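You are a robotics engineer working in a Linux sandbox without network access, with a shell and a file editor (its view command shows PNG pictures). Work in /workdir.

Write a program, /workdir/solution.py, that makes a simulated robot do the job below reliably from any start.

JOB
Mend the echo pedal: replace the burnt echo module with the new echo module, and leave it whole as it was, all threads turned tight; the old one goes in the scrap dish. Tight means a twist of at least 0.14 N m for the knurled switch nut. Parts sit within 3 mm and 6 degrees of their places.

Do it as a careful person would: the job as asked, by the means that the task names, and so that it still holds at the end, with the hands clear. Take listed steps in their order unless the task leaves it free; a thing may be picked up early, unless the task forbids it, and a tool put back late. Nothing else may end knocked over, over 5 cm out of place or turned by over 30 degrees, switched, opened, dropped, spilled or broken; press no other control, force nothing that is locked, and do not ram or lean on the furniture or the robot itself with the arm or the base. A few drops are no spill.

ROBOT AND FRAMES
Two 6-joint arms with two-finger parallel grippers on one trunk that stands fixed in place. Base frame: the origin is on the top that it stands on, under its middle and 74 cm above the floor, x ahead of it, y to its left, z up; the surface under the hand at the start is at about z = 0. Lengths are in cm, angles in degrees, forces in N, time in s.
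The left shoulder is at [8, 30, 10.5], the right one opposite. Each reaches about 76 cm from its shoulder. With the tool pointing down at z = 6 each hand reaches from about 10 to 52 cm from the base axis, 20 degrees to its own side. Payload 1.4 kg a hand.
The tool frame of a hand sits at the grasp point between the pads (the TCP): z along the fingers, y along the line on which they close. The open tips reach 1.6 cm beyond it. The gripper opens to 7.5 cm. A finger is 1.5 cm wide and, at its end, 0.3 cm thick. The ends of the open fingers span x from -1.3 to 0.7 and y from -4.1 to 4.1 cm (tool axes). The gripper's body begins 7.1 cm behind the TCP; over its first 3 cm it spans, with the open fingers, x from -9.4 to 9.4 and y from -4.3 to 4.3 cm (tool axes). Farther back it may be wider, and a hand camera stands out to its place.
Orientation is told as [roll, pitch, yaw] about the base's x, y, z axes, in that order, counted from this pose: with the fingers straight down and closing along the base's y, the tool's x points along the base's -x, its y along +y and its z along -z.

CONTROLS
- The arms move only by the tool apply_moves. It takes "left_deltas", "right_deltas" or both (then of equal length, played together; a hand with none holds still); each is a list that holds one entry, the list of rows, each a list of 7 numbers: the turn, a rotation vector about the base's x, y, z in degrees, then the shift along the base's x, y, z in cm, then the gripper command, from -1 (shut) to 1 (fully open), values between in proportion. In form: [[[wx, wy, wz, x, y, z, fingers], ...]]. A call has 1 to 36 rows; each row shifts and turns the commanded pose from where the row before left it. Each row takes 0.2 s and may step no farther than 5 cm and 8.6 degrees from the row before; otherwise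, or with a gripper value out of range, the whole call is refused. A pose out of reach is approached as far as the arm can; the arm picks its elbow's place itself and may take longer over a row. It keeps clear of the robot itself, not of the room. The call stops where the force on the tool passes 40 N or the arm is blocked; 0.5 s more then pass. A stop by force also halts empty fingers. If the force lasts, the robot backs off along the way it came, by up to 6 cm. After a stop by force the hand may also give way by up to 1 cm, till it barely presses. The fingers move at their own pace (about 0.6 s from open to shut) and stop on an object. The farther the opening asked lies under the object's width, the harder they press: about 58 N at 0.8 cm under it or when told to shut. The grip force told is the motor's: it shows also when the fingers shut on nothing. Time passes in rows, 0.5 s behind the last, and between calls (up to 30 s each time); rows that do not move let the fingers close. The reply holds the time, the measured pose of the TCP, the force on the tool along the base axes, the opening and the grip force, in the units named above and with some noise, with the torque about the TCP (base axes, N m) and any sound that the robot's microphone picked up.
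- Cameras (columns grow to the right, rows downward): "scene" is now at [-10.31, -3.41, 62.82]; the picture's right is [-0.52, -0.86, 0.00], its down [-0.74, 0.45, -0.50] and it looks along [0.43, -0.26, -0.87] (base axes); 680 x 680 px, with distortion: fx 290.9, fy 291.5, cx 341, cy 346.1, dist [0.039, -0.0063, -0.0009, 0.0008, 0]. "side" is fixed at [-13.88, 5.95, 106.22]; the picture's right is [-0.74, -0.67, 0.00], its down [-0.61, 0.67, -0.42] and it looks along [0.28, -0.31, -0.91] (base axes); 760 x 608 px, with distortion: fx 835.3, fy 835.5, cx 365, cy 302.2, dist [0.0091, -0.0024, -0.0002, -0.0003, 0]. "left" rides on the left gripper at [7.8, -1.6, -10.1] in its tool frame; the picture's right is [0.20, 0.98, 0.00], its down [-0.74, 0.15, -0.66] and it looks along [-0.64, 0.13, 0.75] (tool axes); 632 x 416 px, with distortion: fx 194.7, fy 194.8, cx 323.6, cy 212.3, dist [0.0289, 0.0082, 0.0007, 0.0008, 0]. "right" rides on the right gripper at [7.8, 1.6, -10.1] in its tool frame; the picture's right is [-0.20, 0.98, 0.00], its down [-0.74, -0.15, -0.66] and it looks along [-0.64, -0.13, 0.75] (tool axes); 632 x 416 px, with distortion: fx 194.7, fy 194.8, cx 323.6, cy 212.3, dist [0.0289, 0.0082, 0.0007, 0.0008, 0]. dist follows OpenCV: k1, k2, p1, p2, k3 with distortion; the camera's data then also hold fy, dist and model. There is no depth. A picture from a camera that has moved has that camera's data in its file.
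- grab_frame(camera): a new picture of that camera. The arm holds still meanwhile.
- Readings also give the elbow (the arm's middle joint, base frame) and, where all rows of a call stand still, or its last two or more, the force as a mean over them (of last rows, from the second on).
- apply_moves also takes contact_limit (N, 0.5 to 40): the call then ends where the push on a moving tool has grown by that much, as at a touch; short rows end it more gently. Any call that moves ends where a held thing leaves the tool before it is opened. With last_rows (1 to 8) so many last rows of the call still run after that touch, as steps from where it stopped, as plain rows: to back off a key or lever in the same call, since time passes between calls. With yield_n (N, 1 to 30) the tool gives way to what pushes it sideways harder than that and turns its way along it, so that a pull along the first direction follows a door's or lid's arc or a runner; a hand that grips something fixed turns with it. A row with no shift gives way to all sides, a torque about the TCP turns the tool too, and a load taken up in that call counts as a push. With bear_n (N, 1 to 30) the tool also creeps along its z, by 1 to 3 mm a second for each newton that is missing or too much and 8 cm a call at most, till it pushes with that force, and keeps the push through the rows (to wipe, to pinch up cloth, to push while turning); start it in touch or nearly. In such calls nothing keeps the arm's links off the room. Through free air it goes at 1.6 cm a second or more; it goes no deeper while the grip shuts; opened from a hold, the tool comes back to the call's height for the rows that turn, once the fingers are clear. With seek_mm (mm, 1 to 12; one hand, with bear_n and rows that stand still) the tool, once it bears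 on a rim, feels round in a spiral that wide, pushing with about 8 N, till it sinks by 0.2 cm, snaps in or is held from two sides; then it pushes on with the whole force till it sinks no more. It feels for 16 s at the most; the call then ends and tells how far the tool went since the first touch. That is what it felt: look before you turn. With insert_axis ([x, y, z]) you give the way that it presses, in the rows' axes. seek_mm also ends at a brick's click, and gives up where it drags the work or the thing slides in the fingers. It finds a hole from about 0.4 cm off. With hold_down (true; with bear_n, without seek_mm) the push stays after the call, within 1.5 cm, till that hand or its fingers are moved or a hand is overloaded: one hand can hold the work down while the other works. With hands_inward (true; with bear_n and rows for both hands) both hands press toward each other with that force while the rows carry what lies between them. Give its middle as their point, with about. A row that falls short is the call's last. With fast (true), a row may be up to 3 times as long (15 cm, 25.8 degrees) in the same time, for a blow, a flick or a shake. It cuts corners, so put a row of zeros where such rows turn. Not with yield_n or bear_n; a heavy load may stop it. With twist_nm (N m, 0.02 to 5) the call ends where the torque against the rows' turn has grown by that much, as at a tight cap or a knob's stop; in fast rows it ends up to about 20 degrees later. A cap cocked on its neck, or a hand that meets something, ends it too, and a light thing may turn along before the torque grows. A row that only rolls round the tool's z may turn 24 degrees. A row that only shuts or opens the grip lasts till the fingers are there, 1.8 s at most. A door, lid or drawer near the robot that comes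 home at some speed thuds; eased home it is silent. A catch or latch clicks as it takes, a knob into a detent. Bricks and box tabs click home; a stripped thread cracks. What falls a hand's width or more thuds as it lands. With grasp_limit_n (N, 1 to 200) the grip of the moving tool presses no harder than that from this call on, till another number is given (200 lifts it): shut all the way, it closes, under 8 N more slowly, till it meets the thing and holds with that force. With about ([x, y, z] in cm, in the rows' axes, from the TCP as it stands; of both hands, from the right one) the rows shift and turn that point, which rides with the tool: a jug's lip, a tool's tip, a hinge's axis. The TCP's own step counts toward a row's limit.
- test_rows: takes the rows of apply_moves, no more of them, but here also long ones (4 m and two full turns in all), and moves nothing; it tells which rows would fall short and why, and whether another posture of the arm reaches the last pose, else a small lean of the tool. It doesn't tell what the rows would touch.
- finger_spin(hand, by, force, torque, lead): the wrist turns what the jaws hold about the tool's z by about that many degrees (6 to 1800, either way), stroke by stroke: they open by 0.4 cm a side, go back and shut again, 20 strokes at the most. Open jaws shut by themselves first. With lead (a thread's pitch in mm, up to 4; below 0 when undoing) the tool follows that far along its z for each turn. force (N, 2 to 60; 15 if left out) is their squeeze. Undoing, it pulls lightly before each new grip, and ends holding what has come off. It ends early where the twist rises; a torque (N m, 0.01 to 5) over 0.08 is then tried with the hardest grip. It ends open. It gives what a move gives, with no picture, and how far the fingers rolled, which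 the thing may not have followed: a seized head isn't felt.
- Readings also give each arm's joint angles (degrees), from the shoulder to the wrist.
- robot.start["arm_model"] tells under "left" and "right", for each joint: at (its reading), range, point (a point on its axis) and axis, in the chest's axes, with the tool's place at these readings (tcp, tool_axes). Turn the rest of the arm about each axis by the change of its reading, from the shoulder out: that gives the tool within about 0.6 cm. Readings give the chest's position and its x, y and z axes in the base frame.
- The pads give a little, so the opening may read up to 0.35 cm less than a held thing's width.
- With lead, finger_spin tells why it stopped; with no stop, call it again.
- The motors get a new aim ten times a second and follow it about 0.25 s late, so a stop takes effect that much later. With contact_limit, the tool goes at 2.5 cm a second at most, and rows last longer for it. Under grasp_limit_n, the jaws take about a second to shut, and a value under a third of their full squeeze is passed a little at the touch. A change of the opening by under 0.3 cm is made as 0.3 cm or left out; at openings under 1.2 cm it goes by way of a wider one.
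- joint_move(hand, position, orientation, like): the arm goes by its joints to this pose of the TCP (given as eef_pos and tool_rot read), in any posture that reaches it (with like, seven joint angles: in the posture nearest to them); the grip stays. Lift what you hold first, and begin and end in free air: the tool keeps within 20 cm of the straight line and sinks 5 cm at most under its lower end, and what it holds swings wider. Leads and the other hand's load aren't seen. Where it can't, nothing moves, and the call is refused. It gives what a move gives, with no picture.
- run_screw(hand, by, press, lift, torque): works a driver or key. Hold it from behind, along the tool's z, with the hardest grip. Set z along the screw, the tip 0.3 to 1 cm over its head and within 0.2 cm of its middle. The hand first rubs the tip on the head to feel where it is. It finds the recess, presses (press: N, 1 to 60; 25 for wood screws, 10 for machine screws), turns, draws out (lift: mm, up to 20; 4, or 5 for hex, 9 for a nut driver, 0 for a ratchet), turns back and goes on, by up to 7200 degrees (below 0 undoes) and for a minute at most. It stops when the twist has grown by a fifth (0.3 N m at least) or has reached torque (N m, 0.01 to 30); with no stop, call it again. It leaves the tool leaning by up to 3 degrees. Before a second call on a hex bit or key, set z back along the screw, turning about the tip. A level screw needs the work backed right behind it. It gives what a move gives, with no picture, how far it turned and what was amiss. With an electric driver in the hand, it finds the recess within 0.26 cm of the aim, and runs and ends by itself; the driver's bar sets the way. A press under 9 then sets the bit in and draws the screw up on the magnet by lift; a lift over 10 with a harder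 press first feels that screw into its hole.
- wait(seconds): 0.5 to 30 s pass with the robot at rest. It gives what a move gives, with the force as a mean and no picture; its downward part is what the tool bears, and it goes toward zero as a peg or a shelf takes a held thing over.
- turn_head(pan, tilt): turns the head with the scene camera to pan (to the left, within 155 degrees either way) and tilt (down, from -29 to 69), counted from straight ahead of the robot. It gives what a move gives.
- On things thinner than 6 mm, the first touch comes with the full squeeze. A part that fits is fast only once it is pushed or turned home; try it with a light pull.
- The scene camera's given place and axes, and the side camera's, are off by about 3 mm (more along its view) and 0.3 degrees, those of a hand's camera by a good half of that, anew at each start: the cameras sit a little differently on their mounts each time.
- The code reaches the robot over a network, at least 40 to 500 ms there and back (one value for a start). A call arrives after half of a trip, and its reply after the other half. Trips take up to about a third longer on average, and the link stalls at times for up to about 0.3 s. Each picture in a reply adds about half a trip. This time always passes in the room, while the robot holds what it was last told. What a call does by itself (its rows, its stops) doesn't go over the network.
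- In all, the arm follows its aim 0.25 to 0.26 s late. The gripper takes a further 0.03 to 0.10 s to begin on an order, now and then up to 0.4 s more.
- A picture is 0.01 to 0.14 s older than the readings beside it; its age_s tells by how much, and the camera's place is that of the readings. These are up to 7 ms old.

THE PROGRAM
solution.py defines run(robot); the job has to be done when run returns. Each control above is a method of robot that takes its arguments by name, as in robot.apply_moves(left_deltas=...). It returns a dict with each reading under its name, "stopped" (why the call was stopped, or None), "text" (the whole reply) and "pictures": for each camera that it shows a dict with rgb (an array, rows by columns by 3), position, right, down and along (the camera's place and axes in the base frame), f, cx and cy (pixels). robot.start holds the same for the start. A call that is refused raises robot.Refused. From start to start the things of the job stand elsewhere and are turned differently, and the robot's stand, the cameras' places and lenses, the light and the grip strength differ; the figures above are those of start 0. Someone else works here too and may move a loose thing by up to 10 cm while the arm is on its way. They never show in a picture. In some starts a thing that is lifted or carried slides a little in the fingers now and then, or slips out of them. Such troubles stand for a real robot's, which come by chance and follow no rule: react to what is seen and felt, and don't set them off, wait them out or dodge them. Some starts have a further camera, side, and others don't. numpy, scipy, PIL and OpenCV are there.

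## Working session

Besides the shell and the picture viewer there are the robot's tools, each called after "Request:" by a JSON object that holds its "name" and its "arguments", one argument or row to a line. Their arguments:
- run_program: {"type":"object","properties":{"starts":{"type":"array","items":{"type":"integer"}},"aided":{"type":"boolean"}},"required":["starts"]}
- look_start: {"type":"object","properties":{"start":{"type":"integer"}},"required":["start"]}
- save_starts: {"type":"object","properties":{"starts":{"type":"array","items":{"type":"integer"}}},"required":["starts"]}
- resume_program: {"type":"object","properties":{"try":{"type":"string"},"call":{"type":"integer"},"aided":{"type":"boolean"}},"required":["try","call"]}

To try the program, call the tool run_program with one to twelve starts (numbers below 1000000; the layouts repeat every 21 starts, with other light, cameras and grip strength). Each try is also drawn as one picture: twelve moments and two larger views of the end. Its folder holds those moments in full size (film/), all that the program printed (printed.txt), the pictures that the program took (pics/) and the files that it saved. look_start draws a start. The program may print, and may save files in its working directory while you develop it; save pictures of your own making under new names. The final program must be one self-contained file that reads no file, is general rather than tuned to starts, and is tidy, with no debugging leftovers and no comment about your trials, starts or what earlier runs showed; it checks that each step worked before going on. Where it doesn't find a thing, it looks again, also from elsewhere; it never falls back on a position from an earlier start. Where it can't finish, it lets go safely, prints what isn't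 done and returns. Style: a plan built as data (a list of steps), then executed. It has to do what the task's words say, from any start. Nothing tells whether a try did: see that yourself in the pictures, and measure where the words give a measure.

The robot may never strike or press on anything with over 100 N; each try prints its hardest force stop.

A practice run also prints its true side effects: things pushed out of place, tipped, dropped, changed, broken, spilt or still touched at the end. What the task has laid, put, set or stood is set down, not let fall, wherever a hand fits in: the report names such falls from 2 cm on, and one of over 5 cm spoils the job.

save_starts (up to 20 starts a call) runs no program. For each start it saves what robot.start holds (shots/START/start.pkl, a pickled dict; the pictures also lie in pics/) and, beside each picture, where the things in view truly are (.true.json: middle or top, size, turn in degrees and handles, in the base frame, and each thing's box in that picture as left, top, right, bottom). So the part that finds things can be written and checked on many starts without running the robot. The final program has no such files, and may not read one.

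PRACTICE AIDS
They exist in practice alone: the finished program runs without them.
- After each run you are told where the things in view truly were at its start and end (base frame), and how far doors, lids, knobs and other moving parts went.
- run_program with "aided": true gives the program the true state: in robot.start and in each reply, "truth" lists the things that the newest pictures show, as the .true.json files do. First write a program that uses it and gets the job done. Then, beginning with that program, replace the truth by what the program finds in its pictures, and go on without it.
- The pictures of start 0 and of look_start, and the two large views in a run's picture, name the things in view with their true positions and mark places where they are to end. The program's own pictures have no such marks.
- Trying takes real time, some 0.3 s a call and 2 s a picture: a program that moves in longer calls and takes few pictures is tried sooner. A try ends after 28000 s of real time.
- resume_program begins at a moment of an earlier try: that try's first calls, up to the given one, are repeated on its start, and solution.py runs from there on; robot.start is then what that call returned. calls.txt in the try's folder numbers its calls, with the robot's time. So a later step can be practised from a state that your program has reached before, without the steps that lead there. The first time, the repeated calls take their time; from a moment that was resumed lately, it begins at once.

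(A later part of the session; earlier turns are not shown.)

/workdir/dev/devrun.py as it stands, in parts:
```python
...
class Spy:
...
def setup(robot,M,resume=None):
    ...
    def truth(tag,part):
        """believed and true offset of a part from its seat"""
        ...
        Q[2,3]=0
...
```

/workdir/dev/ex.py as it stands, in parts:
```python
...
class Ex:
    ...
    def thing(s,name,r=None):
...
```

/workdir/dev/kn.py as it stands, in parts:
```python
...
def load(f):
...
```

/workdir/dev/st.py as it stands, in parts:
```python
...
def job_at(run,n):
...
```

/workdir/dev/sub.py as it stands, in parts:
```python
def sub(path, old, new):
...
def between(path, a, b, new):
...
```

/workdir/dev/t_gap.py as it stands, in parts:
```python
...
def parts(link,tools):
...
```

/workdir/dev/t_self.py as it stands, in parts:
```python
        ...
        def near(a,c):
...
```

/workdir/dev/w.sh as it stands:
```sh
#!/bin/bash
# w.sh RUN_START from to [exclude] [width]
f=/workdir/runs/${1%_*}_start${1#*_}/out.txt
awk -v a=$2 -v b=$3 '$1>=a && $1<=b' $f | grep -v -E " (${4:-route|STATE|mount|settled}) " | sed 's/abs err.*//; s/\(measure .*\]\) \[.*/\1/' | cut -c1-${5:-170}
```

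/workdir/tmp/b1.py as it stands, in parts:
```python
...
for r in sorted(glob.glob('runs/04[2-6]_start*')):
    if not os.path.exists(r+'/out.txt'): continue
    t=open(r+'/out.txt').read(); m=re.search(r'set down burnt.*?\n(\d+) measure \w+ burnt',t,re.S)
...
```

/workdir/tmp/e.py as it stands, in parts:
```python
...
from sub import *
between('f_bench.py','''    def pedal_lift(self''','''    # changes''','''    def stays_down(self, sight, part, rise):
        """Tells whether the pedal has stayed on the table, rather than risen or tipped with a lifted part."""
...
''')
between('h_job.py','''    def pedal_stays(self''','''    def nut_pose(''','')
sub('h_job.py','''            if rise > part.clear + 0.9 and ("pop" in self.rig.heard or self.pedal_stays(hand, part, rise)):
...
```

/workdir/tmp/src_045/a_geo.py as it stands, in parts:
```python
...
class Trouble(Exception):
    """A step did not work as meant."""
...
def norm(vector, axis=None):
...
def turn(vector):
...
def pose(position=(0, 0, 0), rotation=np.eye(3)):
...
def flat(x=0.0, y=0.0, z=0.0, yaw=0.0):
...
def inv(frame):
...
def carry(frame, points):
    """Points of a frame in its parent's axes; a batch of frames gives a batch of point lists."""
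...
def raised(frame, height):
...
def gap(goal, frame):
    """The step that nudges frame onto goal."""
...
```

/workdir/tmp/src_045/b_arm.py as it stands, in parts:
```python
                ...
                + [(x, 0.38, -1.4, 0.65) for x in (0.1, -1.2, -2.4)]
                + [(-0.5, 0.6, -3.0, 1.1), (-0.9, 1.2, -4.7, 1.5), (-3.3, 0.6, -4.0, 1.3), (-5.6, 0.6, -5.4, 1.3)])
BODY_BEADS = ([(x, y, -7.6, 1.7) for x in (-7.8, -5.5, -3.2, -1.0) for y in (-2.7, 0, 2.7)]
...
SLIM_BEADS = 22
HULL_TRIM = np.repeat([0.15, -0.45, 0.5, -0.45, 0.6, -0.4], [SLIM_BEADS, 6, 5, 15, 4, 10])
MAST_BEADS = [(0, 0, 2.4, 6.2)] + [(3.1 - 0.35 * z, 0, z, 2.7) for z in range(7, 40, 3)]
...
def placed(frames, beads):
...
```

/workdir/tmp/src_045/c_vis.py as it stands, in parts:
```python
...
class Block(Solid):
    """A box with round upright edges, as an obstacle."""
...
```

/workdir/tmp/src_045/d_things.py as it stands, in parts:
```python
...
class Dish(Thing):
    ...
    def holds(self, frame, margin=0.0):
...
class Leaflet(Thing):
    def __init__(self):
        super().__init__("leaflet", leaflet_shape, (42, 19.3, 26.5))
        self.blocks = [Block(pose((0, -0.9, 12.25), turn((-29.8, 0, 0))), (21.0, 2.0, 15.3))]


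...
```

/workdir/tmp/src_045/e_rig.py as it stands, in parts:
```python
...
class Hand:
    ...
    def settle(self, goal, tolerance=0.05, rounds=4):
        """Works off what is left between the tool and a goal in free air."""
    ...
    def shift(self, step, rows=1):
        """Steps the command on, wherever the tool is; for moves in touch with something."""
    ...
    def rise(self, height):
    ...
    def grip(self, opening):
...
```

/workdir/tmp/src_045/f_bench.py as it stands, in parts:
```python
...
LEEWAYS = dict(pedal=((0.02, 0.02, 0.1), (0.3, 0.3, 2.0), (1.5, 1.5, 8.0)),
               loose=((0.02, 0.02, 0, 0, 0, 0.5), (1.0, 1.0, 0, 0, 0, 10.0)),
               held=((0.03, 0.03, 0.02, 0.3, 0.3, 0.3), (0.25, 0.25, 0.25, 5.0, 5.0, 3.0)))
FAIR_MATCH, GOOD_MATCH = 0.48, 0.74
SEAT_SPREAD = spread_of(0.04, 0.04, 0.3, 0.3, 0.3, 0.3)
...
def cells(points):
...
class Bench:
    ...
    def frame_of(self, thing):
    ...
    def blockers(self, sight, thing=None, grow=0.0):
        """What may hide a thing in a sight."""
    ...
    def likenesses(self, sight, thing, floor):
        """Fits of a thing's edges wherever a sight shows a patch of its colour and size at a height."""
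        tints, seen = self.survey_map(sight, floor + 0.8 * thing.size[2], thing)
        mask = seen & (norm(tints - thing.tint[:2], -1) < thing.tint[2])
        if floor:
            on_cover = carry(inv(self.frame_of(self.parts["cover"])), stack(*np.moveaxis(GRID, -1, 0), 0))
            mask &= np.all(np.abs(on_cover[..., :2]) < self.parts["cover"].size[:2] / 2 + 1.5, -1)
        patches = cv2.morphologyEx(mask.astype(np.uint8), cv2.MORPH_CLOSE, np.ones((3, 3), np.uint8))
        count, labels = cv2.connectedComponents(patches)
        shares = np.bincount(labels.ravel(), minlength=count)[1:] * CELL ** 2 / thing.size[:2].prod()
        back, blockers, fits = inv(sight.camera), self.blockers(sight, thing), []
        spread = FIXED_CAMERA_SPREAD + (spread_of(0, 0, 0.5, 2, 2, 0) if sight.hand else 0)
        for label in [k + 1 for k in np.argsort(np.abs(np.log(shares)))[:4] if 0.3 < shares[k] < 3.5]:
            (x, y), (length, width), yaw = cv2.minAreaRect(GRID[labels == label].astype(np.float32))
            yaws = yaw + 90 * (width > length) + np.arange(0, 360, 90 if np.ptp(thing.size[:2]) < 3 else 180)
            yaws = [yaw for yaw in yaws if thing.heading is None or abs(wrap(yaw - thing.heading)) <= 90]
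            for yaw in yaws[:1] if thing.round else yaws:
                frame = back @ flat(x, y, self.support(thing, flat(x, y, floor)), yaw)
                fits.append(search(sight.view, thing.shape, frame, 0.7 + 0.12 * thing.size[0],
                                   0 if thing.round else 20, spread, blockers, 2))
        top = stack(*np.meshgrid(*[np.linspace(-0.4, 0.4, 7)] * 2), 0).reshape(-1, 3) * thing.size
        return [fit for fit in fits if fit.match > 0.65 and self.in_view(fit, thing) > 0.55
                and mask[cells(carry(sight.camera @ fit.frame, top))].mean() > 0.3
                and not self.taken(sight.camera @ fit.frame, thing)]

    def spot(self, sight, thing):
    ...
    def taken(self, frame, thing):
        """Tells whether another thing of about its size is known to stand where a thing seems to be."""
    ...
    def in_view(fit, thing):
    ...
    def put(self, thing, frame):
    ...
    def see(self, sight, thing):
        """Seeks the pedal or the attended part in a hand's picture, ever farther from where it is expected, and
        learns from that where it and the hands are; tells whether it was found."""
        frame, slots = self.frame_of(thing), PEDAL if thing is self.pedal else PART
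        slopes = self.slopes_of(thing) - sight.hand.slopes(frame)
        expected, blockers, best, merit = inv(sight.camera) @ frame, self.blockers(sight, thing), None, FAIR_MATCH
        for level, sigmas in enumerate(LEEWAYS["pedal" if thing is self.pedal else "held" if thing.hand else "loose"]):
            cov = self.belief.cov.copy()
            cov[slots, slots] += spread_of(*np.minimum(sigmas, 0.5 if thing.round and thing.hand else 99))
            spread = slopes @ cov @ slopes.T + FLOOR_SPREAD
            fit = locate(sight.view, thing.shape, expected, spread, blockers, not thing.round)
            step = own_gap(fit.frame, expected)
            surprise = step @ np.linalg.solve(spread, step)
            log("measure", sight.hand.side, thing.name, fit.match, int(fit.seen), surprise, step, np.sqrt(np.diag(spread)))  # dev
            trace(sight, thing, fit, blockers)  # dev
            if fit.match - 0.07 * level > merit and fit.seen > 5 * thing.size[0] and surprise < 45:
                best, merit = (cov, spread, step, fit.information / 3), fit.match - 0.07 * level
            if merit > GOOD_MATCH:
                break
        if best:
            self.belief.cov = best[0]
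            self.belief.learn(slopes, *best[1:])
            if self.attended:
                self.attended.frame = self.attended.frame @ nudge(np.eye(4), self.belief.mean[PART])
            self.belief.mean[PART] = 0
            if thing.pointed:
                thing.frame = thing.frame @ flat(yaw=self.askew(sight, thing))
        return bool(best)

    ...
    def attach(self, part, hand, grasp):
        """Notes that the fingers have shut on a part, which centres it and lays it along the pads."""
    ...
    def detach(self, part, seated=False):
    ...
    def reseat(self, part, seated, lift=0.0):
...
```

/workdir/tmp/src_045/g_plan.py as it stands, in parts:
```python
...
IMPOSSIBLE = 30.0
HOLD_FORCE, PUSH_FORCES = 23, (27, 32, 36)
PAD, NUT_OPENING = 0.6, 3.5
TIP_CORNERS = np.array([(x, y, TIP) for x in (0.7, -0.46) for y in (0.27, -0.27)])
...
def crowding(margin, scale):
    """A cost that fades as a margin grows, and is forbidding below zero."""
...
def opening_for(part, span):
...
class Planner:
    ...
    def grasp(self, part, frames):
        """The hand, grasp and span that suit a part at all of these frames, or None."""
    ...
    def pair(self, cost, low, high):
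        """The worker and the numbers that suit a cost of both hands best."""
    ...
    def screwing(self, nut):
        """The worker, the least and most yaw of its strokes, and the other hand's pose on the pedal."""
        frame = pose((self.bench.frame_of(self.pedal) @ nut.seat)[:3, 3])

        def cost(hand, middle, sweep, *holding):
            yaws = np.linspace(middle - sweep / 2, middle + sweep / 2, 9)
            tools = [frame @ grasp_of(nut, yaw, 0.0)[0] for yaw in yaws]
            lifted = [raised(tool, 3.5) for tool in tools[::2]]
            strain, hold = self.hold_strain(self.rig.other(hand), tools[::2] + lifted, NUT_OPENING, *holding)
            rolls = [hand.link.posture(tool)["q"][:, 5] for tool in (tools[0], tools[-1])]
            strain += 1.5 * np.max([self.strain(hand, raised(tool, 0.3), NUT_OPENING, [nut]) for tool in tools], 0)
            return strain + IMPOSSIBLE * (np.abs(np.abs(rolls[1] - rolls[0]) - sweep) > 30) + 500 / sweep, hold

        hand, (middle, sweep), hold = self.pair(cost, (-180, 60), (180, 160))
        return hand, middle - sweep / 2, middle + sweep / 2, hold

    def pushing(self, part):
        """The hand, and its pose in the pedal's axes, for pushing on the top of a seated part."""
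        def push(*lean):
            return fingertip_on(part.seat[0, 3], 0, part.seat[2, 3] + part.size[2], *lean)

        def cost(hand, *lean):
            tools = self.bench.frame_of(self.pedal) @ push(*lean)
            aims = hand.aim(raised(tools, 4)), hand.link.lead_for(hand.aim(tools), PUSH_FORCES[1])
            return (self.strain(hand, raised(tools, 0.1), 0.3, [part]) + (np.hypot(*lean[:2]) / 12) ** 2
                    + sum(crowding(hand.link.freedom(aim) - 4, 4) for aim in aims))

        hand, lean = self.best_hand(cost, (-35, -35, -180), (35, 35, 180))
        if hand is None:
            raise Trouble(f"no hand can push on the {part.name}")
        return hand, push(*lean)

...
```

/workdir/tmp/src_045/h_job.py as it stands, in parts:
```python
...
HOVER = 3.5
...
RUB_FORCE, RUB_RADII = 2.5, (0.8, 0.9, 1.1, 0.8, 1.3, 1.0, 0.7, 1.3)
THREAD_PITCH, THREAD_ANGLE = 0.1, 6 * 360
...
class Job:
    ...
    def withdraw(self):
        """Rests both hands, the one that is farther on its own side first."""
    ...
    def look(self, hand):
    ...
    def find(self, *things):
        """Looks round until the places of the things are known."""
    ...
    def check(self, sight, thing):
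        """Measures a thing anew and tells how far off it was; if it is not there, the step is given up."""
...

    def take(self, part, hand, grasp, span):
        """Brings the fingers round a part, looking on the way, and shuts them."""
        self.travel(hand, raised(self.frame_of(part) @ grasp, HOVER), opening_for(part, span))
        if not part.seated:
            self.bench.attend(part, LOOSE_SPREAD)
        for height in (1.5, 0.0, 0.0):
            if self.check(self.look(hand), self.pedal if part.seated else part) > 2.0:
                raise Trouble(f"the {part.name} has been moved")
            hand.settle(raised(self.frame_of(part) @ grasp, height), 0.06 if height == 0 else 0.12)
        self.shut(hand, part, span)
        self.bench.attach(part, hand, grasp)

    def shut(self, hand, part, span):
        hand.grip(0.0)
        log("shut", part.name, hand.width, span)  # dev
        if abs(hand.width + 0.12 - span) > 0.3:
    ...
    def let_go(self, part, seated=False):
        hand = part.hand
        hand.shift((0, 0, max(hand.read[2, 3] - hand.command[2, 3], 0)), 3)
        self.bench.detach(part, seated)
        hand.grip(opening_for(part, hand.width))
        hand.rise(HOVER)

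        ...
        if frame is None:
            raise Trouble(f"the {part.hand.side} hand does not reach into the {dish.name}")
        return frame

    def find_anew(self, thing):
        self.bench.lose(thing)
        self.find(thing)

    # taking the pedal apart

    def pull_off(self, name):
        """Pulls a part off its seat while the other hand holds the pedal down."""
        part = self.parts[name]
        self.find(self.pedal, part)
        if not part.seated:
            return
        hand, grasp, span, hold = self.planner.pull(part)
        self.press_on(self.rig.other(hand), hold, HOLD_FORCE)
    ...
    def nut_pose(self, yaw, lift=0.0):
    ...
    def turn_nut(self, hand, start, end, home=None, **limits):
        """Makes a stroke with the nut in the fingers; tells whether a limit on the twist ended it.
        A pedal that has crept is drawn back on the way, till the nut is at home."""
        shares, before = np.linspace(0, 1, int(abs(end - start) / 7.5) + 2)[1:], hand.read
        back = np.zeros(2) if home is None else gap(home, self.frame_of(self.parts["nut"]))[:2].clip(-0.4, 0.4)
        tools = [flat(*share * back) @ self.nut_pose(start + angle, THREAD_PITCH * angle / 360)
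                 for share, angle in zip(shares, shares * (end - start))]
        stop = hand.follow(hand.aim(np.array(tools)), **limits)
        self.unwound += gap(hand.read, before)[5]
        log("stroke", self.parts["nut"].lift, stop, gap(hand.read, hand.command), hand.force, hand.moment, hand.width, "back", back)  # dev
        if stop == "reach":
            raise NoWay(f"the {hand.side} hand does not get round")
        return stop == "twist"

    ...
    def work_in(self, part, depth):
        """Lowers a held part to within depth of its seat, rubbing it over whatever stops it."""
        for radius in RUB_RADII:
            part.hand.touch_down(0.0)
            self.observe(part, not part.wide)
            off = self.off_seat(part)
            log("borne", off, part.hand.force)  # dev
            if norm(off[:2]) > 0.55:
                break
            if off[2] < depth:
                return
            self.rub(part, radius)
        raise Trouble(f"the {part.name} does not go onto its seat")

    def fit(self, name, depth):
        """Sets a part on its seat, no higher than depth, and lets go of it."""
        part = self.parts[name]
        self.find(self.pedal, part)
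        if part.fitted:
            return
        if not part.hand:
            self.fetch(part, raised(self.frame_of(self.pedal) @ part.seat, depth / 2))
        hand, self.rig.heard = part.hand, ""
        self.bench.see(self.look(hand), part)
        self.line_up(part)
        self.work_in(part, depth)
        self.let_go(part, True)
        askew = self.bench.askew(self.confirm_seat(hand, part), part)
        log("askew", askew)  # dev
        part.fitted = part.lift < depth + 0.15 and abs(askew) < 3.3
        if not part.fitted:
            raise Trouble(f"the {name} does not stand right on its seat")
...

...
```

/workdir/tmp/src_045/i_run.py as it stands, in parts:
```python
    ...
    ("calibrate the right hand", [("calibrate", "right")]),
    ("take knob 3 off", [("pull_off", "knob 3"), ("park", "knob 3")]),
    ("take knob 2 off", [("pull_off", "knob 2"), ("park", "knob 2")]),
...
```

```bash
cd /workdir; dev/w.sh 046_115 36 56 "STATE|mount|measure|gauge|TRUTH" 260; echo; dev/w.sh 046_105 45 96 "STATE|mount|measure|gauge|TRUTH|settled" 260
```

```text
37 spot spares dish ((0.92 190.90 [18.29 0.34 -0.57]))
37 spot scrap dish ()
37 spot new module ((0.90 76.00 [17.76 0.47 0.32]))
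37 spot spares dish ((0.92 190.90 [18.29 0.34 -0.57]))
38 leaflet 0.99 199.00 0.69 [40.75 -22.15 0.04]
38 spot spares dish ((0.92 190.90 [18.30 0.34 -0.58]))
38 spot scrap dish ()
38 == pull_off knob 3 park knob 3
38 best right [56.68 7.58 -3.63 1.28 -24.59 -28.59 113.17] 7.74
38 route right [10.45 8.58 -6.81 0.20] [0.00 0.00]
40 route left [9.29 4.21 15.17 -0.50] [0.00 0.93]
45 settled left [0.08 -0.04 -0.01 0.23 -0.01 0.01] lag [-0.36 -0.06 -0.95 1.53 1.29 -0.21]
50 settled left [-0.02 -0.02 -0.58 1.14 -1.06 0.14] lag [-1.18 1.05 0.51 -0.74 5.13 -0.58]
51 touch left [-0.01 -0.02 0.65 -0.29 0.14 -0.13] [2.50 3.50 9.30]
52    !! apply_moves (stopped in row 9 (left hand): the force on the tool passed its limit at 41 N (the readings are from after the stop); the commanded pose is now the measured one)
52 TROUBLE pull_off the left hand was stopped in row 9 (left hand): the force on the tool passed its limit at 41 N (the readings are from after the stop); the commanded pose is now the measured one
54 leaflet 0.97 225.00 0.78 [40.29 -21.93 0.23]
54 spot spares dish ((0.92 190.90 [18.32 0.34 -0.62]))
54 spot scrap dish ()
54 best right [24.18 12.49 -3.76 1.35 -8.68 -28.99 56.33] 7.93
54 route left [7.67 0.00 0.00 0.00] [0.00 0.00]

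47 touch right [0.05 -0.07 0.45 0.01 -0.20 -0.10] [0.30 1.90 5.50]
48 holding right [-0.40 1.11 20.23] [0.21 -0.20 -0.19 -0.41 -0.56 0.46]
48 route left [9.31 8.21 1.25 -0.26] [0.00 0.29]
65 shut knob 3 1.56 1.70
66 pull [0.05 -0.06 -2.51 1.84 0.51 0.30] 0.02 [-1.70 3.20 -6.40] 1.56
67 pull [0.07 -0.09 -3.67 2.89 0.86 0.46] 0.06 [0.20 3.50 -9.80] 1.56
68    !! apply_moves (left hand out of reach, approached as far as the arm can: row 4 (row 4: the arm would meet the other arm; short by 0.3 cm and 0.0 degrees))
68 pull [0.07 -0.09 -4.52 2.86 0.93 0.59] 0.12 [-0.30 1.00 -9.40] 1.56
69    !! apply_moves (left hand out of reach, approached as far as the arm can: row 2 (row 2: the arm would meet the other arm; short by 0.3 cm and 0.0 degrees))
69 pull [0.07 -0.09 -4.84 2.95 0.97 0.59] 0.12 [-0.80 2.50 -9.50] 1.56
70    !! apply_moves (left hand out of reach, approached as far as the arm can: row 1 (row 1: the arm would meet the other arm; short by 0.3 cm and 0.0 degrees))
70 pull [0.07 -0.09 -4.85 2.95 0.97 0.59] 0.12 [-0.40 1.80 -9.80] 1.56
75 TROUBLE pull_off the knob 3 does not come off
76 ease right [-1.99 2.88 3.42 8.67 5.17 -3.36]
79 leaflet 0.89 168.00 0.58 [41.86 -13.30 0.52]
79 spot spares dish ((0.94 169.90 [14.06 -3.35 -0.70]))
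79 spot scrap dish ()
79 best right [-21.73 5.34 -3.89 -1.39 -8.93 -32.01 -78.17] 8.14
79 route right [8.24 -3.05 -5.88 0.32] [0.00 0.00]
80 route left [9.11 1.44 0.86 -0.04] [0.00 0.00]
90 touch left [0.04 -0.22 0.36 -0.40 -0.03 0.01] [0.60 2.80 -0.30]
91 touch left [0.21 -0.26 0.65 -0.76 -0.16 0.12] [1.10 -3.70 3.90]
92    !! apply_moves (stopped in row 11 (left hand): the arm was blocked (hand on something outside); the commanded pose is now the measured one)
92 TROUBLE pull_off the left hand was stopped in row 11 (left hand): the arm was blocked (hand on something outside); the commanded pose is now the measured one
94 leaflet 0.92 173.00 0.60 [41.88 -13.30 0.52]
94 spot spares dish ((0.94 169.90 [14.07 -3.34 -0.74]))
94 spot scrap dish ()
94 best right [-26.50 19.53 -3.76 1.34 -11.20 -32.57 99.90] 8.25
94 route left [7.71 0.00 0.00 0.00] [0.00 0.00]
```

```bash
cd /workdir; python - <<'E'
import glob,re,numpy as np
H=[];P=[]
for f in glob.glob('runs/04[346]_*/out.txt'):
    cur=''
    for l in open(f):
        if ' == ' in l: cur=l.split('==')[1].split()[0]
        if ' holding ' in l:
            v=[float(x) for x in re.findall(r'\[(.*?)\]',l)[1].split()]
            (P if cur=='plug_in' else H).append(v[:3])
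for n,A in(('hold',H),('push',P)):
    A=np.array(A); print(n,len(A),np.percentile(A[:,2],[0,1,5,50,95,99,100]).round(2),np.percentile(np.hypot(A[:,0],A[:,1]),[50,95,99,100]).round(2))
E
grep -h -c "passed its limit" runs/04[346]_*/out.txt | tr '\n' ' '; grep -H "TROUBLE" runs/04[46]_*/out.txt | sed 's/runs\///; s/\/out.txt//' | cut -c1-150
```

```text
hold 78 [-1.32 -1.29 -0.88 -0.42 -0.06  0.1   0.15] [0.35 0.71 0.87 1.1 ]
push 47 [-0.56 -0.54 -0.49 -0.11  0.13  0.15  0.15] [0.23 0.49 0.54 0.56]
0 0 0 0 0 0 0 0 0 0 0 0 0 0 0 0 0 2 0 0 2 2 044_start13:783 TROUBLE screw_on the right hand did not get to its goal
044_start14:740 TROUBLE plug_in the knob 1 is not where it was
044_start17:1032 TROUBLE plug_in the knob 3 does not stand right on its seat
044_start40:410 TROUBLE plug_in the new module has been moved
044_start42:184 TROUBLE unscrew the left hand was stopped in row 11 (left hand): the arm was blocked (hand on something outside); the commanded pose i
044_start42:402 TROUBLE plug_in the new module has been moved
044_start42:682 TROUBLE screw_on the left hand was stopped in row 11 (left hand): the arm was blocked (hand on something outside); the commanded pose 
044_start42:735 TROUBLE plug_in the knob 1 is not where it was
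044_start43:688 TROUBLE screw_on the right hand did not get to its goal
044_start46:727 TROUBLE plug_in the knob 1 is not where it was
044_start48:373 TROUBLE pull_off the right hand was stopped in row 8 (left hand): the force on the tool passed its limit at 40 N (the readings are fro
046_start105:75 TROUBLE pull_off the knob 3 does not come off
046_start105:92 TROUBLE pull_off the left hand was stopped in row 11 (left hand): the arm was blocked (hand on something outside); the commanded pose 
046_start107:773 TROUBLE plug_in the knob 1 does not stand right on its seat
046_start115:52 TROUBLE pull_off the left hand was stopped in row 9 (left hand): the force on the tool passed its limit at 41 N (the readings are from
046_start115:648 TROUBLE fit the cover does not stand right on its seat
046_start115:707 TROUBLE fit the nut is not where it was
046_start115:1086 TROUBLE screw_on the right hand did not get to its goal
046_start115:1090 TROUBLE screw_on no way to bring both hands to the pedal
046_start115:1093 TROUBLE screw_on no way to bring both hands to the pedal
046_start115:1096 TROUBLE screw_on no way to bring both hands to the pedal
046_start115:1099 TROUBLE screw_on no way to bring both hands to the pedal
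046_start115:1102 TROUBLE screw_on no way to bring both hands to the pedal
046_start115:1105 TROUBLE screw_on no way to bring both hands to the pedal
046_start116:364 TROUBLE unscrew the right hand was stopped in row 11 (right hand): the held thing left the tool; the commanded pose is now the measur
046_start116:392 TROUBLE unscrew the left hand was stopped in row 11 (left hand): the held thing left the tool; the commanded pose is now the measured
046_start116:423 TROUBLE unscrew the right hand was stopped in row 7 (left hand): the force on the tool passed its limit at 40 N (the readings are fro
046_start116:923 TROUBLE plug_in the knob 1 is not where it was
```

```bash
cd /workdir; dev/w.sh 046_116 910 930 "STATE|mount" 200; dev/w.sh 044_46 715 732 "STATE|mount" 200;
```

```text
912 leaflet 0.89 166.00 0.57 [44.06 27.31 -0.08]
912 spot spares dish ()
912 spot scrap dish ((0.86 109.90 [14.31 -5.33 -0.27]) (0.66 97.00 [15.08 -6.40 -0.01]))
912 == plug_in knob 1 0.45
912 best left [-74.77 -3.48 0.00] 0.36
912 route right [11.52 -6.20 18.00 -0.36] [1.00 2.67]
912 route left [10.92 4.05 11.68 0.45] [0.00 0.07]
914 route right [6.42 15.11 -7.88 -0.02] [0.00 0.55]
915 leftover right 5.00 [-0.38 1.37 0.95 -0.63 1.77 -1.12]
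916 route left [5.44 0.00 0.00 0.00] [0.00 0.00]
919 measure left knob 1 0.65 55 0.22 [-0.13 -0.21 -0.07 -0.05 0.16 0.34]
919 measure left knob 1 0.67 55 0.13 [-0.13 -0.21 -0.07 -0.04 0.15 1.47]
919 pointer 0.52 -2.75 0 0.98
922 settled left [0.09 -0.02 0.06 0.01 -0.19 -0.02] lag [0.32 -0.14 -0.14 0.09 0.03 1.71]
923 measure left knob 1 0.42 55 0.07 [0.03 0.01 -0.02 -0.01 -0.02 0.09]
923 measure left knob 1 0.43 55 0.01 [0.03 0.00 -0.02 -0.01 0.02 0.28]
923 TROUBLE plug_in the knob 1 is not where it was
925 leaflet 0.97 218.00 0.75 [43.59 27.46 0.18]
925 spot spares dish ((0.98 132.20 [22.03 41.30 -0.59]) (0.87 121.80 [20.41 39.96 0.31]))
925 spot scrap dish ((0.95 169.90 [14.33 -5.32 -0.45]))
926 spot knob 1 ((0.79 55.50 [22.76 26.20 -0.44]))
926 best left [92.16 5.39 0.00] 0.55
926 route left [5.44 0.00 0.00 0.00] [0.00 0.00]
928 measure left knob 1 0.77 55 0.52 [-0.21 -0.31 -0.09 -0.33 0.09 0.25]
928 pointer 0.46 53.50 0 0.99
930 settled left [0.08 0.01 -0.03 -0.06 -0.48 1.05] lag [0.30 -0.26 -0.06 -0.33 -0.11 1.26]
715 stroke 0.07 None [-0.07 -0.04 -0.12 -0.34 -0.03 2.47] [-1.70 -1.00 -0.20] [0.20 0.10 0.32] 1.94 back [0.00 0.00]
715 holder [-1.00 1.60 24.50] [-0.01 -0.01 -0.01 -0.03 0.10 -0.00]
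717 measure right pedal 0.83 250 0.92 [0.06 -0.09 -0.09 -0.08 0.04 -0.79]
718 ease left [3.15 -9.69 7.97 -24.20 -8.27 -2.29]
719 ease left [0.30 -0.61 1.22 -1.98 -1.13 0.27]
721 == plug_in knob 1 0.45
721 best right [128.21 -4.08 0.00] 0.28
721 route left [7.30 14.33 5.18 0.50] [0.00 0.38]
723 leftover left 5.00 [-0.27 -1.41 0.63 0.26 4.89 -0.97]
724 route right [7.45 0.00 0.00 0.00] [0.00 0.00]
727 measure right knob 1 0.00 55 0.00 [-0.00 0.00 0.00 0.00 0.00 -0.00]
727 measure right knob 1 0.20 48 2.24 [-1.77 -0.07 0.03 0.09 0.07 0.34]
727 TROUBLE plug_in the knob 1 is not where it was
729 measure right pedal 0.64 183 4.19 [-0.57 0.15 0.01 0.42 0.50 0.21]
729 measure right pedal 0.64 183 1.98 [-0.55 0.09 0.07 0.19 0.23 -0.03]
729 measure right pedal 0.63 183 0.45 [-0.54 0.09 0.08 0.11 0.11 -0.08]
729 gauge knob 1 0.15 55.50 [-0.01 0.01 0.11 -0.01 -0.01 0.00] was 0.00
729 spot knob 1 ()
730 spot knob 1 ()
731 spot knob 1 ()
731 route right [8.59 6.08 -9.22 0.14] [0.00 0.00]
```

```bash
cd /workdir; python - <<'E'
import sys; sys.path.insert(0,'dev')
from sub import *
sub('b_arm.py','''                + [(-0.5, 0.6, -3.0, 1.1), (-0.9, 1.2, -4.7, 1.5), (-3.3, 0.6, -4.0, 1.3), (-5.6, 0.6, -5.4, 1.3)])''',
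'''                + [(-0.5, 0.6, -3.0, 1.1), (-0.9, 1.2, -4.7, 1.5), (-3.3, 0.6, -4.0, 1.3), (-8.2, 0.7, -6.8, 1.7),
                   (-5.6, 0.6, -5.4, 1.3)])''')
sub('b_arm.py','[SLIM_BEADS, 6, 5, 15, 4, 10]','[SLIM_BEADS, 8, 5, 15, 4, 10]')
sub('d_things.py','[Block(pose((0, -0.9, 12.25), turn((-29.8, 0, 0))), (21.0, 2.0, 15.3))]','[Block(pose((0, -1.35, 12.5), turn((-29.8, 0, 0))), (21.7, 2.5, 15.3))]')
sub('g_plan.py','''    def pushing(self, part):''','''    def roomier(self):
        """A place near by for the pedal if its nut is too near a shoulder for the wrist to turn it; else None."""
        def leeway(frames):
            nuts = (frames @ self.bench.parts["nut"].seat)[..., :2, 3]
            return np.min([norm(nuts - hand.link.base[:2], -1) for hand in self.rig.hands], 0)

        frame, angles = self.bench.frame_of(self.pedal), np.radians(np.arange(0, 360, 10))
        if leeway(frame) > TURNING_ROOM - 1:
            return None
        length = min(TURNING_ROOM - leeway(frame), 3.0)
        frames = flat(length * np.cos(angles), length * np.sin(angles)) @ frame
        own = [self.pedal, *(part for part in self.bench.parts.values() if part.seated)]
        room = self.bench.room(placed(raised(frames, 1.0), self.bench.parts["cover"].beads), own).min(-1)
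        return frames[np.argmax(leeway(frames) - crowding(room - 0.3, 0.3))]

    def pushing(self, part):''')
sub('g_plan.py','PAD, NUT_OPENING = 0.6, 3.5','PAD, NUT_OPENING, TURNING_ROOM = 0.6, 3.5, 13.5')
sub('g_plan.py','self.pair(cost, (-180, 60), (180, 160))','self.pair(cost, (-180, 40), (180, 160))')
sub('h_job.py','''    def take(self, part, hand, grasp, span):
        """Brings the fingers round a part, looking on the way, and shuts them."""''','''    def clasp(self, part, hand, grasp, span):
        """Brings the fingers round a part, looking on the way, and shuts them."""''')
sub('h_job.py','''        self.shut(hand, part, span)
        self.bench.attach(part, hand, grasp)
''','''        self.shut(hand, part, span)

    def take(self, part, hand, grasp, span):
        self.clasp(part, hand, grasp, span)
        self.bench.attach(part, hand, grasp)
''')
sub('h_job.py','''    # taking the pedal apart
''','''    def slide_clear(self):
        """Slides the pedal, by its cover, away from a shoulder that it stands too near."""
        self.find(self.pedal)
        cover, goal = self.parts["cover"], self.planner.roomier()
        choice = None if goal is None else self.planner.grasp(cover, [self.frame_of(cover), goal @ cover.seat])
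        if choice:
            hand = choice[0]
            self.clasp(cover, *choice)
            held = inv(hand.tool) @ self.frame_of(self.pedal)
            hand.shift(gap(goal, self.frame_of(self.pedal))[:3], 12)
            self.bench.put(self.pedal, hand.tool @ held)
            hand.grip(opening_for(cover, hand.width))
            hand.rise(HOVER)
            self.check(self.look(hand), self.pedal)

    # taking the pedal apart
''')
sub('i_run.py','''    ("take knob 3 off",''','''    ("make room for turning the nut", [("slide_clear",)]),
    ("take knob 3 off",''')
E
ls runs/046_start115/state*; cat > solution.py <<'F'
import sys; sys.path.insert(0,'/workdir/dev'); sys.path.insert(0,'/workdir/src')
import devrun, numpy as np, builtins, cv2
import i_run as M
from i_run import *
def run(robot):
    job,k=devrun.setup(robot,M,'/workdir/runs/046_start115/state38.pkl')
    b=job.bench
    print(job.planner.roomier(), b.frame_of(b.pedal))
    job.slide_clear(); print(b.frame_of(b.pedal), job.rig.robot.truth['echo pedal cover'])
    job.planner.roomier=lambda: flat(5.0,0)@b.frame_of(b.pedal)
    job.slide_clear(); print(b.frame_of(b.pedal), job.rig.robot.truth['echo pedal cover'])
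    job.withdraw()
F
python -c "import solution"
```

```text
runs/046_start115/state0.pkl
runs/046_start115/state1108.pkl
runs/046_start115/state149.pkl
runs/046_start115/state17.pkl
runs/046_start115/state195.pkl
runs/046_start115/state27.pkl
runs/046_start115/state38.pkl
runs/046_start115/state466.pkl
runs/046_start115/state501.pkl
runs/046_start115/state543.pkl
runs/046_start115/state597.pkl
runs/046_start115/state697.pkl
runs/046_start115/state99.pkl
```

Request:
{"name": "resume_program", "arguments": {
  "try": "046_start115",
  "call": 38,
  "aided": true
}}

```text
start 115: the program ran to its end; ended at 117 s after 22 calls; force stops 0; side effects: none; picture: runs/049_start115/film.png
truly, at the start (base frame, cm): echo pedal base middle [15.5, -16.6, 2.7], turned -88.0 degrees; echo pedal cover middle [15.5, -16.6, 2.2], turned -88.0 degrees; new echo module middle [17.4, 0.7, 1.3], turned -102.0 degrees; knurled switch nut middle [15.7, -22.9, 4.1], turned -88.0 degrees; pedal knob middle [15.2, -10.4, 4.6], turned -88.0 degrees; pedal knob middle [15.3, -13.6, 4.6], turned -88.0 degrees; pedal knob middle [15.5, -16.8, 4.6], turned -88.0 degrees; scrap dish top [13.6, -46.8, 0.4], turned -104.0 degrees; patch lead middle [34.7, 30.9, 0.7]; power plug middle [46.7, 28.8, 0.9], turned -90.0 degrees; power plug middle [46.7, 32.8, 0.9], turned -90.0 degrees; patch lead middle [34.7, 23.7, 0.7]; power plug middle [46.7, 25.6, 0.9], turned -90.0 degrees; patch lead tray middle [31.2, 30.8, 0.5], turned -90.0 degrees; power plug middle [46.7, 36.0, 0.9], turned -90.0 degrees; patch lead middle [34.7, 38.1, 0.7]
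truly, at the end (base frame, cm): echo pedal base middle [15.6, -16.6, 2.7], turned -87.0 degrees; echo pedal cover middle [15.6, -16.6, 2.2], turned -87.0 degrees; new echo module middle [17.4, 0.7, 1.3], turned -102.0 degrees; knurled switch nut middle [15.9, -22.9, 4.1], turned -87.0 degrees; pedal knob middle [15.2, -10.4, 4.6], turned -87.0 degrees; pedal knob middle [15.4, -13.6, 4.6], turned -87.0 degrees; pedal knob middle [15.6, -16.8, 4.6], turned -87.0 degrees; scrap dish top [13.6, -46.8, 0.4], turned -104.0 degrees; scrap dish middle [13.6, -46.8, 0.7], turned -104.0 degrees; patch plug middle [24.8, 40.0, 1.1], turned -90.0 degrees; patch plug middle [24.8, 36.0, 1.1], turned -90.0 degrees; patch plug middle [24.8, 32.8, 1.1], turned -90.0 degrees; patch plug middle [24.8, 28.8, 1.1], turned -90.0 degrees; patch lead middle [34.7, 38.1, 0.7]; patch lead tray middle [31.2, 30.8, 0.5], turned -90.0 degrees; patch plug middle [24.8, 25.6, 1.1], turned -90.0 degrees
[[  0.04   1.     0.    16.68]
 [ -1.     0.04   0.   -15.79]
 [  0.     0.     1.     0.  ]
 [  0.     0.     0.     1.  ]] [[  0.04   1.     0.    15.75]
 [ -1.     0.04  -0.   -16.57]
 [ -0.     0.     1.     0.  ]
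 [  0.     0.     0.     1.  ]]
[[  0.06   1.     0.    15.97]
 [ -1.     0.06  -0.   -16.62]
 [ -0.     0.     1.     0.  ]
 [  0.     0.     0.     1.  ]] [{'name': 'echo pedal cover', 'centre': [15.6, -16.6, 2.2], 'size': [16.0, 5.8, 3.1], 'yaw': -87.0, 'tilt': 0, 'foot_top_z': [0.6, 3.7]}]
[[  0.06   1.     0.    15.97]
 [ -1.     0.06  -0.   -16.62]
 [ -0.     0.     1.     0.  ]
 [  0.     0.     0.     1.  ]] [{'name': 'echo pedal cover', 'centre': [15.6, -16.6, 2.2], 'size': [16.0, 5.8, 3.1], 'yaw': -87.0, 'tilt': 0, 'foot_top_z': [0.6, 3.7]}]
```

```bash
cd /workdir; cut -c1-200 runs/049_start115/out.txt | grep -v mount
```

```text
38 best right [-145.74 0.67 -0.27] 0.76
38 route right [7.01 0.00 0.00 0.00] [0.00 0.00]
40 measure right pedal 0.95 385 2.21 [-0.06 -0.07 0.12 -0.29 0.22 -0.25] [0.22 0.19 0.12 0.52 0.56 0.59]
42 settled right [-0.04 -0.06 -0.08 -0.40 0.11 0.15] lag [-0.42 -0.86 1.08 -1.10 0.58 -0.47]
43 measure right pedal 0.93 380 1.99 [-0.07 -0.05 0.05 -0.04 0.00 0.16] [0.21 0.13 0.11 0.43 0.46 0.30]
47 settled right [-0.01 0.05 0.06 -0.11 -0.19 0.10] lag [0.15 -1.42 0.96 -0.88 0.27 -0.28]
48 measure right pedal 0.91 319 2.82 [0.03 -0.03 0.06 0.04 -0.39 0.08] [0.18 0.12 0.10 0.39 0.43 0.29]
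52 settled right [0.02 -0.11 -0.04 0.07 -0.11 -0.24] lag [-0.46 -1.50 0.96 -0.85 0.31 -0.72]
53 shut cover 5.76 5.80
55 ease right [-0.36 -0.36 0.05 -0.15 0.59 0.08]
58 measure right pedal 0.97 383 1.85 [0.18 0.02 0.14 -0.09 0.28 0.52] [0.68 0.65 0.14 0.43 0.53 2.08]
58 best right [167.02 -35.00 1.06] 46.40
58 route right [6.95 1.93 -9.49 0.05] [0.00 0.00]
```

```bash
cd /workdir; export OMP_NUM_THREADS=1; python - <<'E'
import sys; sys.path.insert(0,'dev')
from st import *
import pickle,builtins
job=job_at('046_115',38); b=job.bench; print([h.link.base for h in job.rig.hands])
T=pickle.load(open('tmp/truth.pkl','rb'))
out=[]
for k in range(21):
    tt=T[k]; tt=[x[0] if isinstance(x,list) else x for x in (tt.values() if isinstance(tt,dict) else tt)]
    n=[x for x in tt if x['name']=='knurled switch nut'][0]; c=np.array(n['centre'][:2])
    out.append((k,min(norm(c-h.link.base[:2]) for h in job.rig.hands).round(1)))
print(sorted(out,key=lambda a:a[1]))
for k in ('knob 1','knob 2','knob 3'): b.reseat(b.parts[k],False); b.parts[k].frame=None
p=b.belief.mean[PEDAL].copy()
for d in (0,1,2,3):
    b.belief.mean[PEDAL]=p+[0.8*d,0.6*d,0]
    print(d,norm((b.frame_of(b.pedal)@b.parts['nut'].seat)[:2,3]-job.rig.hands[1].link.base[:2]).round(1),end=' ')
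    job.planner.screwing(b.parts['nut'])
E
```

```text
[array([ 6.02, 29.99, 10.5 ]), array([  6.02, -30.01,  10.5 ])]
[(10, np.float64(12.0)), (1, np.float64(14.9)), (17, np.float64(14.9)), (20, np.float64(16.3)), (18, np.float64(16.7)), (14, np.float64(16.9)), (13, np.float64(17.0)), (5, np.float64(17.6)), (12, np.float64(17.8)), (0, np.float64(18.7)), (3, np.float64(20.6)), (4, np.float64(20.9)), (15, np.float64(21.8)), (16, np.float64(22.9)), (7, np.float64(24.3)), (9, np.float64(25.1)), (8, np.float64(25.6)), (11, np.float64(28.6)), (2, np.float64(28.7)), (6, np.float64(30.1)), (19, np.float64(31.6))]
0 12.3 best right [-30.54 81.85 -4.15 -0.71 -10.90 -30.49 104.69] 9.22
1 13.3 best right [-32.12 84.26 -5.72 1.16 -25.55 -19.75 91.11] 8.31
2 14.3 best right [-32.49 91.12 -7.08 -1.00 -17.80 -23.32 107.64] 7.10
3 15.3 best right [-32.45 97.62 -7.10 0.83 -2.98 -28.61 110.35] 6.37
```

```bash
cd /workdir; python - <<'E'
import sys; sys.path.insert(0,'dev')
from sub import *
sub('g_plan.py','TURNING_ROOM = 0.6, 3.5, 13.5','TURNING_ROOM = 0.6, 3.5, 15.0')
between('h_job.py','    def slide_clear(self):','    # taking the pedal apart','''    def slide_clear(self):
        """Slides the pedal, by its cover, away from a shoulder that it stands too near."""
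        self.find(self.pedal)
        cover, goal = self.parts["cover"], self.planner.roomier()
        choice = None if goal is None else self.planner.grasp(cover, [self.frame_of(cover)])
        if choice:
            hand = choice[0]
            self.clasp(cover, *choice)
            held = inv(hand.tool) @ self.frame_of(self.pedal)
            hand.settle(goal @ inv(held), 0.25)
            self.bench.put(self.pedal, hand.tool @ held)
            hand.grip(opening_for(cover, hand.width))
            hand.rise(HOVER)
            self.check(self.look(hand), self.pedal)

''')
E
python -c "import solution"
```

```text
(no output)
```

Request:
{"name": "resume_program", "arguments": {
  "try": "046_start115",
  "call": 38,
  "aided": true
}}

```text
start 115: the program ran to its end; ended at 132 s after 40 calls; force stops 0; side effects: none; picture: runs/050_start115/film.png
truly, at the start (base frame, cm): echo pedal base middle [15.5, -16.6, 2.7], turned -88.0 degrees; echo pedal cover middle [15.5, -16.6, 2.2], turned -88.0 degrees; new echo module middle [17.4, 0.7, 1.3], turned -102.0 degrees; knurled switch nut middle [15.7, -22.9, 4.1], turned -88.0 degrees; pedal knob middle [15.2, -10.4, 4.6], turned -88.0 degrees; pedal knob middle [15.3, -13.6, 4.6], turned -88.0 degrees; pedal knob middle [15.5, -16.8, 4.6], turned -88.0 degrees; scrap dish top [13.6, -46.8, 0.4], turned -104.0 degrees; patch lead middle [34.7, 30.9, 0.7]; power plug middle [46.7, 28.8, 0.9], turned -90.0 degrees; power plug middle [46.7, 32.8, 0.9], turned -90.0 degrees; patch lead middle [34.7, 23.7, 0.7]; power plug middle [46.7, 25.6, 0.9], turned -90.0 degrees; patch lead tray middle [31.2, 30.8, 0.5], turned -90.0 degrees; power plug middle [46.7, 36.0, 0.9], turned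 -90.0 degrees; patch lead middle [34.7, 38.1, 0.7]
truly, at the end (base frame, cm): echo pedal base middle [23.5, -14.8, 2.7], turned -98.0 degrees; echo pedal cover middle [23.5, -14.8, 2.2], turned -98.0 degrees; new echo module middle [17.4, 0.7, 1.3], turned -102.0 degrees; knurled switch nut middle [22.6, -21.0, 4.1], turned -98.0 degrees; pedal knob middle [24.3, -8.6, 4.6], turned -98.0 degrees; pedal knob middle [23.9, -11.8, 4.6], turned -98.0 degrees; pedal knob middle [23.4, -15.0, 4.6], turned -98.0 degrees; scrap dish top [13.6, -46.8, 0.4], turned -104.0 degrees; scrap dish middle [13.6, -46.8, 0.7], turned -104.0 degrees; patch plug middle [24.8, 40.0, 1.1], turned -90.0 degrees; patch plug middle [24.8, 36.0, 1.1], turned -90.0 degrees; patch plug middle [24.8, 32.8, 1.1], turned -90.0 degrees; patch plug middle [24.8, 28.8, 1.1], turned -90.0 degrees; patch lead middle [34.7, 38.1, 0.7]; patch lead tray middle [31.2, 30.8, 0.5], turned -90.0 degrees; patch plug middle [24.8, 25.6, 1.1], turned -90.0 degrees
[[  0.04   1.     0.    17.83]
 [ -1.     0.04   0.   -14.83]
 [  0.     0.     1.     0.  ]
 [  0.     0.     0.     1.  ]] [[  0.04   1.     0.    15.75]
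 [ -1.     0.04  -0.   -16.57]
 [ -0.     0.     1.     0.  ]
 [  0.     0.     0.     1.  ]]
[[ -0.06   1.     0.    18.06]
 [ -1.    -0.06  -0.   -14.71]
 [ -0.     0.     1.     0.  ]
 [  0.     0.     0.     1.  ]] [{'name': 'echo pedal cover', 'centre': [17.8, -14.7, 2.2], 'size': [16.0, 5.8, 3.1], 'yaw': -94.0, 'tilt': 0, 'foot_top_z': [0.6, 3.7]}]
[[ -0.13   0.99   0.    23.68]
 [ -0.99  -0.13  -0.   -14.56]
 [ -0.     0.     1.     0.  ]
 [  0.     0.     0.     1.  ]] [{'name': 'echo pedal cover', 'centre': [23.5, -14.8, 2.2], 'size': [16.0, 5.8, 3.1], 'yaw': -98.0, 'tilt': 0, 'foot_top_z': [0.6, 3.7]}]
```

```bash
cd /workdir; python - <<'E'
import sys; sys.path.insert(0,'dev')
from sub import *
# creep
sub('h_job.py','''        back = np.zeros(2) if home is None else gap(home, self.frame_of(self.parts["nut"]))[:2].clip(-0.4, 0.4)
        tools = [flat(*share * back) @ self.nut_pose(start + angle, THREAD_PITCH * angle / 360)
''','''        back = np.zeros(2) if home is None else gap(home, self.frame_of(self.parts["nut"]))[:2]
        if norm(back) > 1.7:
            raise Trouble("the pedal has crept away")
        tools = [flat(*share * back.clip(-0.8, 0.8)) @ self.nut_pose(start + angle, THREAD_PITCH * angle / 360)
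''')
sub('g_plan.py','''            return strain + IMPOSSIBLE * (np.abs(np.abs(rolls[1] - rolls[0]) - sweep) > 30) + 500 / sweep, hold
''','''            strain += IMPOSSIBLE * (np.abs(np.abs(rolls[1] - rolls[0]) - sweep) > 30)
            return strain + 500 / sweep + (holding[0] / 6) ** 2, hold
''')
# weak matches
sub('f_bench.py','FAIR_MATCH, GOOD_MATCH = 0.48, 0.74','WEAK_MATCH, FAIR_MATCH, GOOD_MATCH = 0.36, 0.48, 0.74')
sub('f_bench.py','''        expected, blockers, best, merit = inv(sight.camera) @ frame, self.blockers(sight, thing), None, FAIR_MATCH
        for level, sigmas in enumerate(LEEWAYS["pedal" if thing is self.pedal else "held" if thing.hand else "loose"]):
''','''        expected, blockers = inv(sight.camera) @ frame, self.blockers(sight, thing)
        kind = "pedal" if thing is self.pedal else "held" if thing.hand else "loose"
        best, merit = None, WEAK_MATCH if kind == "loose" and not thing.wide else FAIR_MATCH
        for level, sigmas in enumerate(LEEWAYS[kind]):
''')
sub('f_bench.py','''        return [fit for fit in fits if fit.match > 0.65 and self.in_view(fit, thing) > 0.55
                and mask[cells(carry(sight.camera @ fit.frame, top))].mean() > 0.3
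                and not self.taken(sight.camera @ fit.frame, thing)]
''','''
        def credible(fit, frame):
            faint = thing is self.parts["burnt module"] and self.scrap.holds(frame, 1.0)
            return (fit.match > (FAIR_MATCH if faint else 0.65) and self.in_view(fit, thing) > 0.55
                    and mask[cells(carry(frame, top))].mean() > 0.3 and not self.taken(frame, thing))

        return [fit for fit in fits if credible(fit, sight.camera @ fit.frame)]
''')
# depth bias
sub('h_job.py','''        hand.shift((0, 0, max(hand.read[2, 3] - hand.command[2, 3], 0)), 3)
        self.bench.detach(part, seated)
''','''        self.bench.detach(part, seated)
        hand.shift((0, 0, max(hand.read[2, 3] - hand.command[2, 3], 0)), 3)
''')
sub('h_job.py','''        for radius in RUB_RADII:
''','''        for rubs, radius in enumerate(RUB_RADII):
''')
sub('h_job.py','if off[2] < depth:','if off[2] < depth + 0.04 * rubs:')
sub('h_job.py','part.fitted = part.lift < depth + 0.15 and','part.fitted = part.lift < min(depth + 0.3, part.clear - 0.15) and')
E
dev/w.sh 046_115 1075 1092 "STATE|mount|measure" 200; dev/w.sh 046_115 697 712 "STATE|mount" 200
```

```text
1075 settled right [-0.22 0.02 -0.22 0.10 0.69 -0.63] lag [0.07 1.00 1.32 -5.73 0.79 -0.37]
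1076 shut nut 1.92 2.15
1077 stroke 0.00 None [0.17 -0.41 0.12 -0.91 -0.57 3.30] [1.10 -5.40 14.60] [0.43 0.08 0.20] 1.92 back [-0.16 0.32]
1078    !! apply_moves (right hand out of reach, approached as far as the arm can: row 1 (row 1: the arm can't take that pose from this posture; short by 0.0 cm and 5.0 degrees))
1078 ease right [-0.01 -0.57 0.21 -1.35 -0.33 3.59]
1079 ease right [0.26 0.11 0.09 -2.65 1.96 3.80]
1082 leftover right 3.00 [-1.59 -0.21 -0.01 0.53 7.44 -0.14]
1083 gauge nut 0.83 38.70 [0.02 -0.00 0.01 0.00 0.02 0.00] was 0.00
1083    TRUTH seat nut believed [0.00 0.00 0.01 0.00 0.00 0.00] true [0.00 -0.09 0.05 73.00] tilt 0 
1086 settled right [-1.25 -0.06 -0.17 0.29 2.92 -0.07] lag [-4.00 0.93 4.50 2.53 12.23 0.26]
1086 TROUBLE screw_on the right hand did not get to its goal
1087 ease left [-0.44 -5.19 7.31 -16.59 4.35 -0.08]
1090 leaflet 0.96 173.00 0.60 [40.66 -22.13 0.07]
1090 spot spares dish ((0.93 154.00 [18.35 0.35 -0.62]))
1090 spot scrap dish ()
1090 best right [-21.94 70.40 -7.10 -1.11 -16.93 -19.76 -85.13] 102.17
1090 best right [-17.00 60.71 -7.10 -0.68 -13.98 -22.76 123.50] 101.37
1090 TROUBLE screw_on no way to bring both hands to the pedal
697 leaflet 0.95 177.00 0.61 [40.45 -22.02 0.17]
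697 spot spares dish ((0.96 190.90 [18.39 0.34 -0.71]))
697 spot scrap dish ()
697 == fit nut 1.10 screw_on nut
697 best right [88.81 2.95 0.00] 0.89
697 route right [8.34 0.00 0.00 0.00] [0.00 0.00]
699 measure right nut 0.88 45 1.03 [-0.09 -0.59 -0.05 -0.18 0.17 -0.10]
701 settled right [0.07 0.02 0.01 0.01 -0.09 0.03] lag [0.97 0.03 2.47 -2.31 -1.02 1.04]
702 measure right nut 0.60 45 0.51 [-0.07 0.01 0.06 0.04 -0.07 0.02]
702 measure right nut 0.61 45 0.17 [-0.08 0.01 0.07 0.11 -0.13 0.09]
706 settled right [-0.01 0.01 -0.48 -0.09 0.40 -0.09] lag [0.98 2.39 3.84 -5.02 -0.75 1.04]
707 measure right nut 0.47 45 0.16 [-0.02 0.01 0.04 0.05 -0.05 -0.03]
707 measure right nut 0.49 45 0.05 [-0.03 0.01 0.04 0.06 -0.06 -0.26]
707 TROUBLE fit the nut is not where it was
709 leaflet 0.93 231.00 0.80 [40.58 -22.14 0.11]
709 spot spares dish ((0.93 190.90 [18.32 0.33 -0.61]))
709 spot scrap dish ()
710 measure right pedal 0.83 206 5.10 [0.03 -0.32 0.20 -0.44 -0.45 -0.20]
710 gauge nut 0.32 18.90 [0.02 -0.00 0.00 0.00 0.01 0.00] was 0.00
710 spot nut ((0.86 45.90 [26.15 -15.66 -0.01]))
710 best right [-171.39 5.91 0.00] 1.90
710 route right [5.36 0.00 0.00 0.00] [0.00 0.00]
712 measure right nut 0.63 45 1.09 [-0.41 0.34 0.03 -0.01 0.01 0.05]
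712 measure right nut 0.65 45 0.33 [-0.39 0.35 0.06 -0.11 -0.05 0.13]
```

```bash
cd /workdir; export OMP_NUM_THREADS=1 OPENBLAS_NUM_THREADS=1; (timeout 570 python dev/t_dry.py 0 2 4 6 8 10 12 > tmp/dryA.txt 2>&1 &  timeout 570 python dev/t_dry.py 1 3 5 7 9 11 13 > tmp/dryB.txt 2>&1; wait); cat tmp/dryA.txt tmp/dryB.txt
```

```text
038_0 cpu 61 calls 455 []
039_23 cpu 79 calls 505 []
039_25 cpu 61 calls 453 []
039_27 cpu 69 calls 456 []
039_29 cpu 67 calls 464 []
039_10 cpu 75 calls 526 []
039_12 cpu 84 calls 471 []
038_1 cpu 82 calls 505 []
038_3 cpu 79 calls 469 []
038_5 cpu 64 calls 472 []
pull_off: no free way for the left hand
038_7 cpu 78 calls 514 []
      pull_off knob 3 park knob 3 | 30 TROUBLE pull_off no free way for the left hand
038_9 cpu 71 calls 485 []
039_11 cpu 72 calls 464 []
041_13 cpu 68 calls 455 []
```

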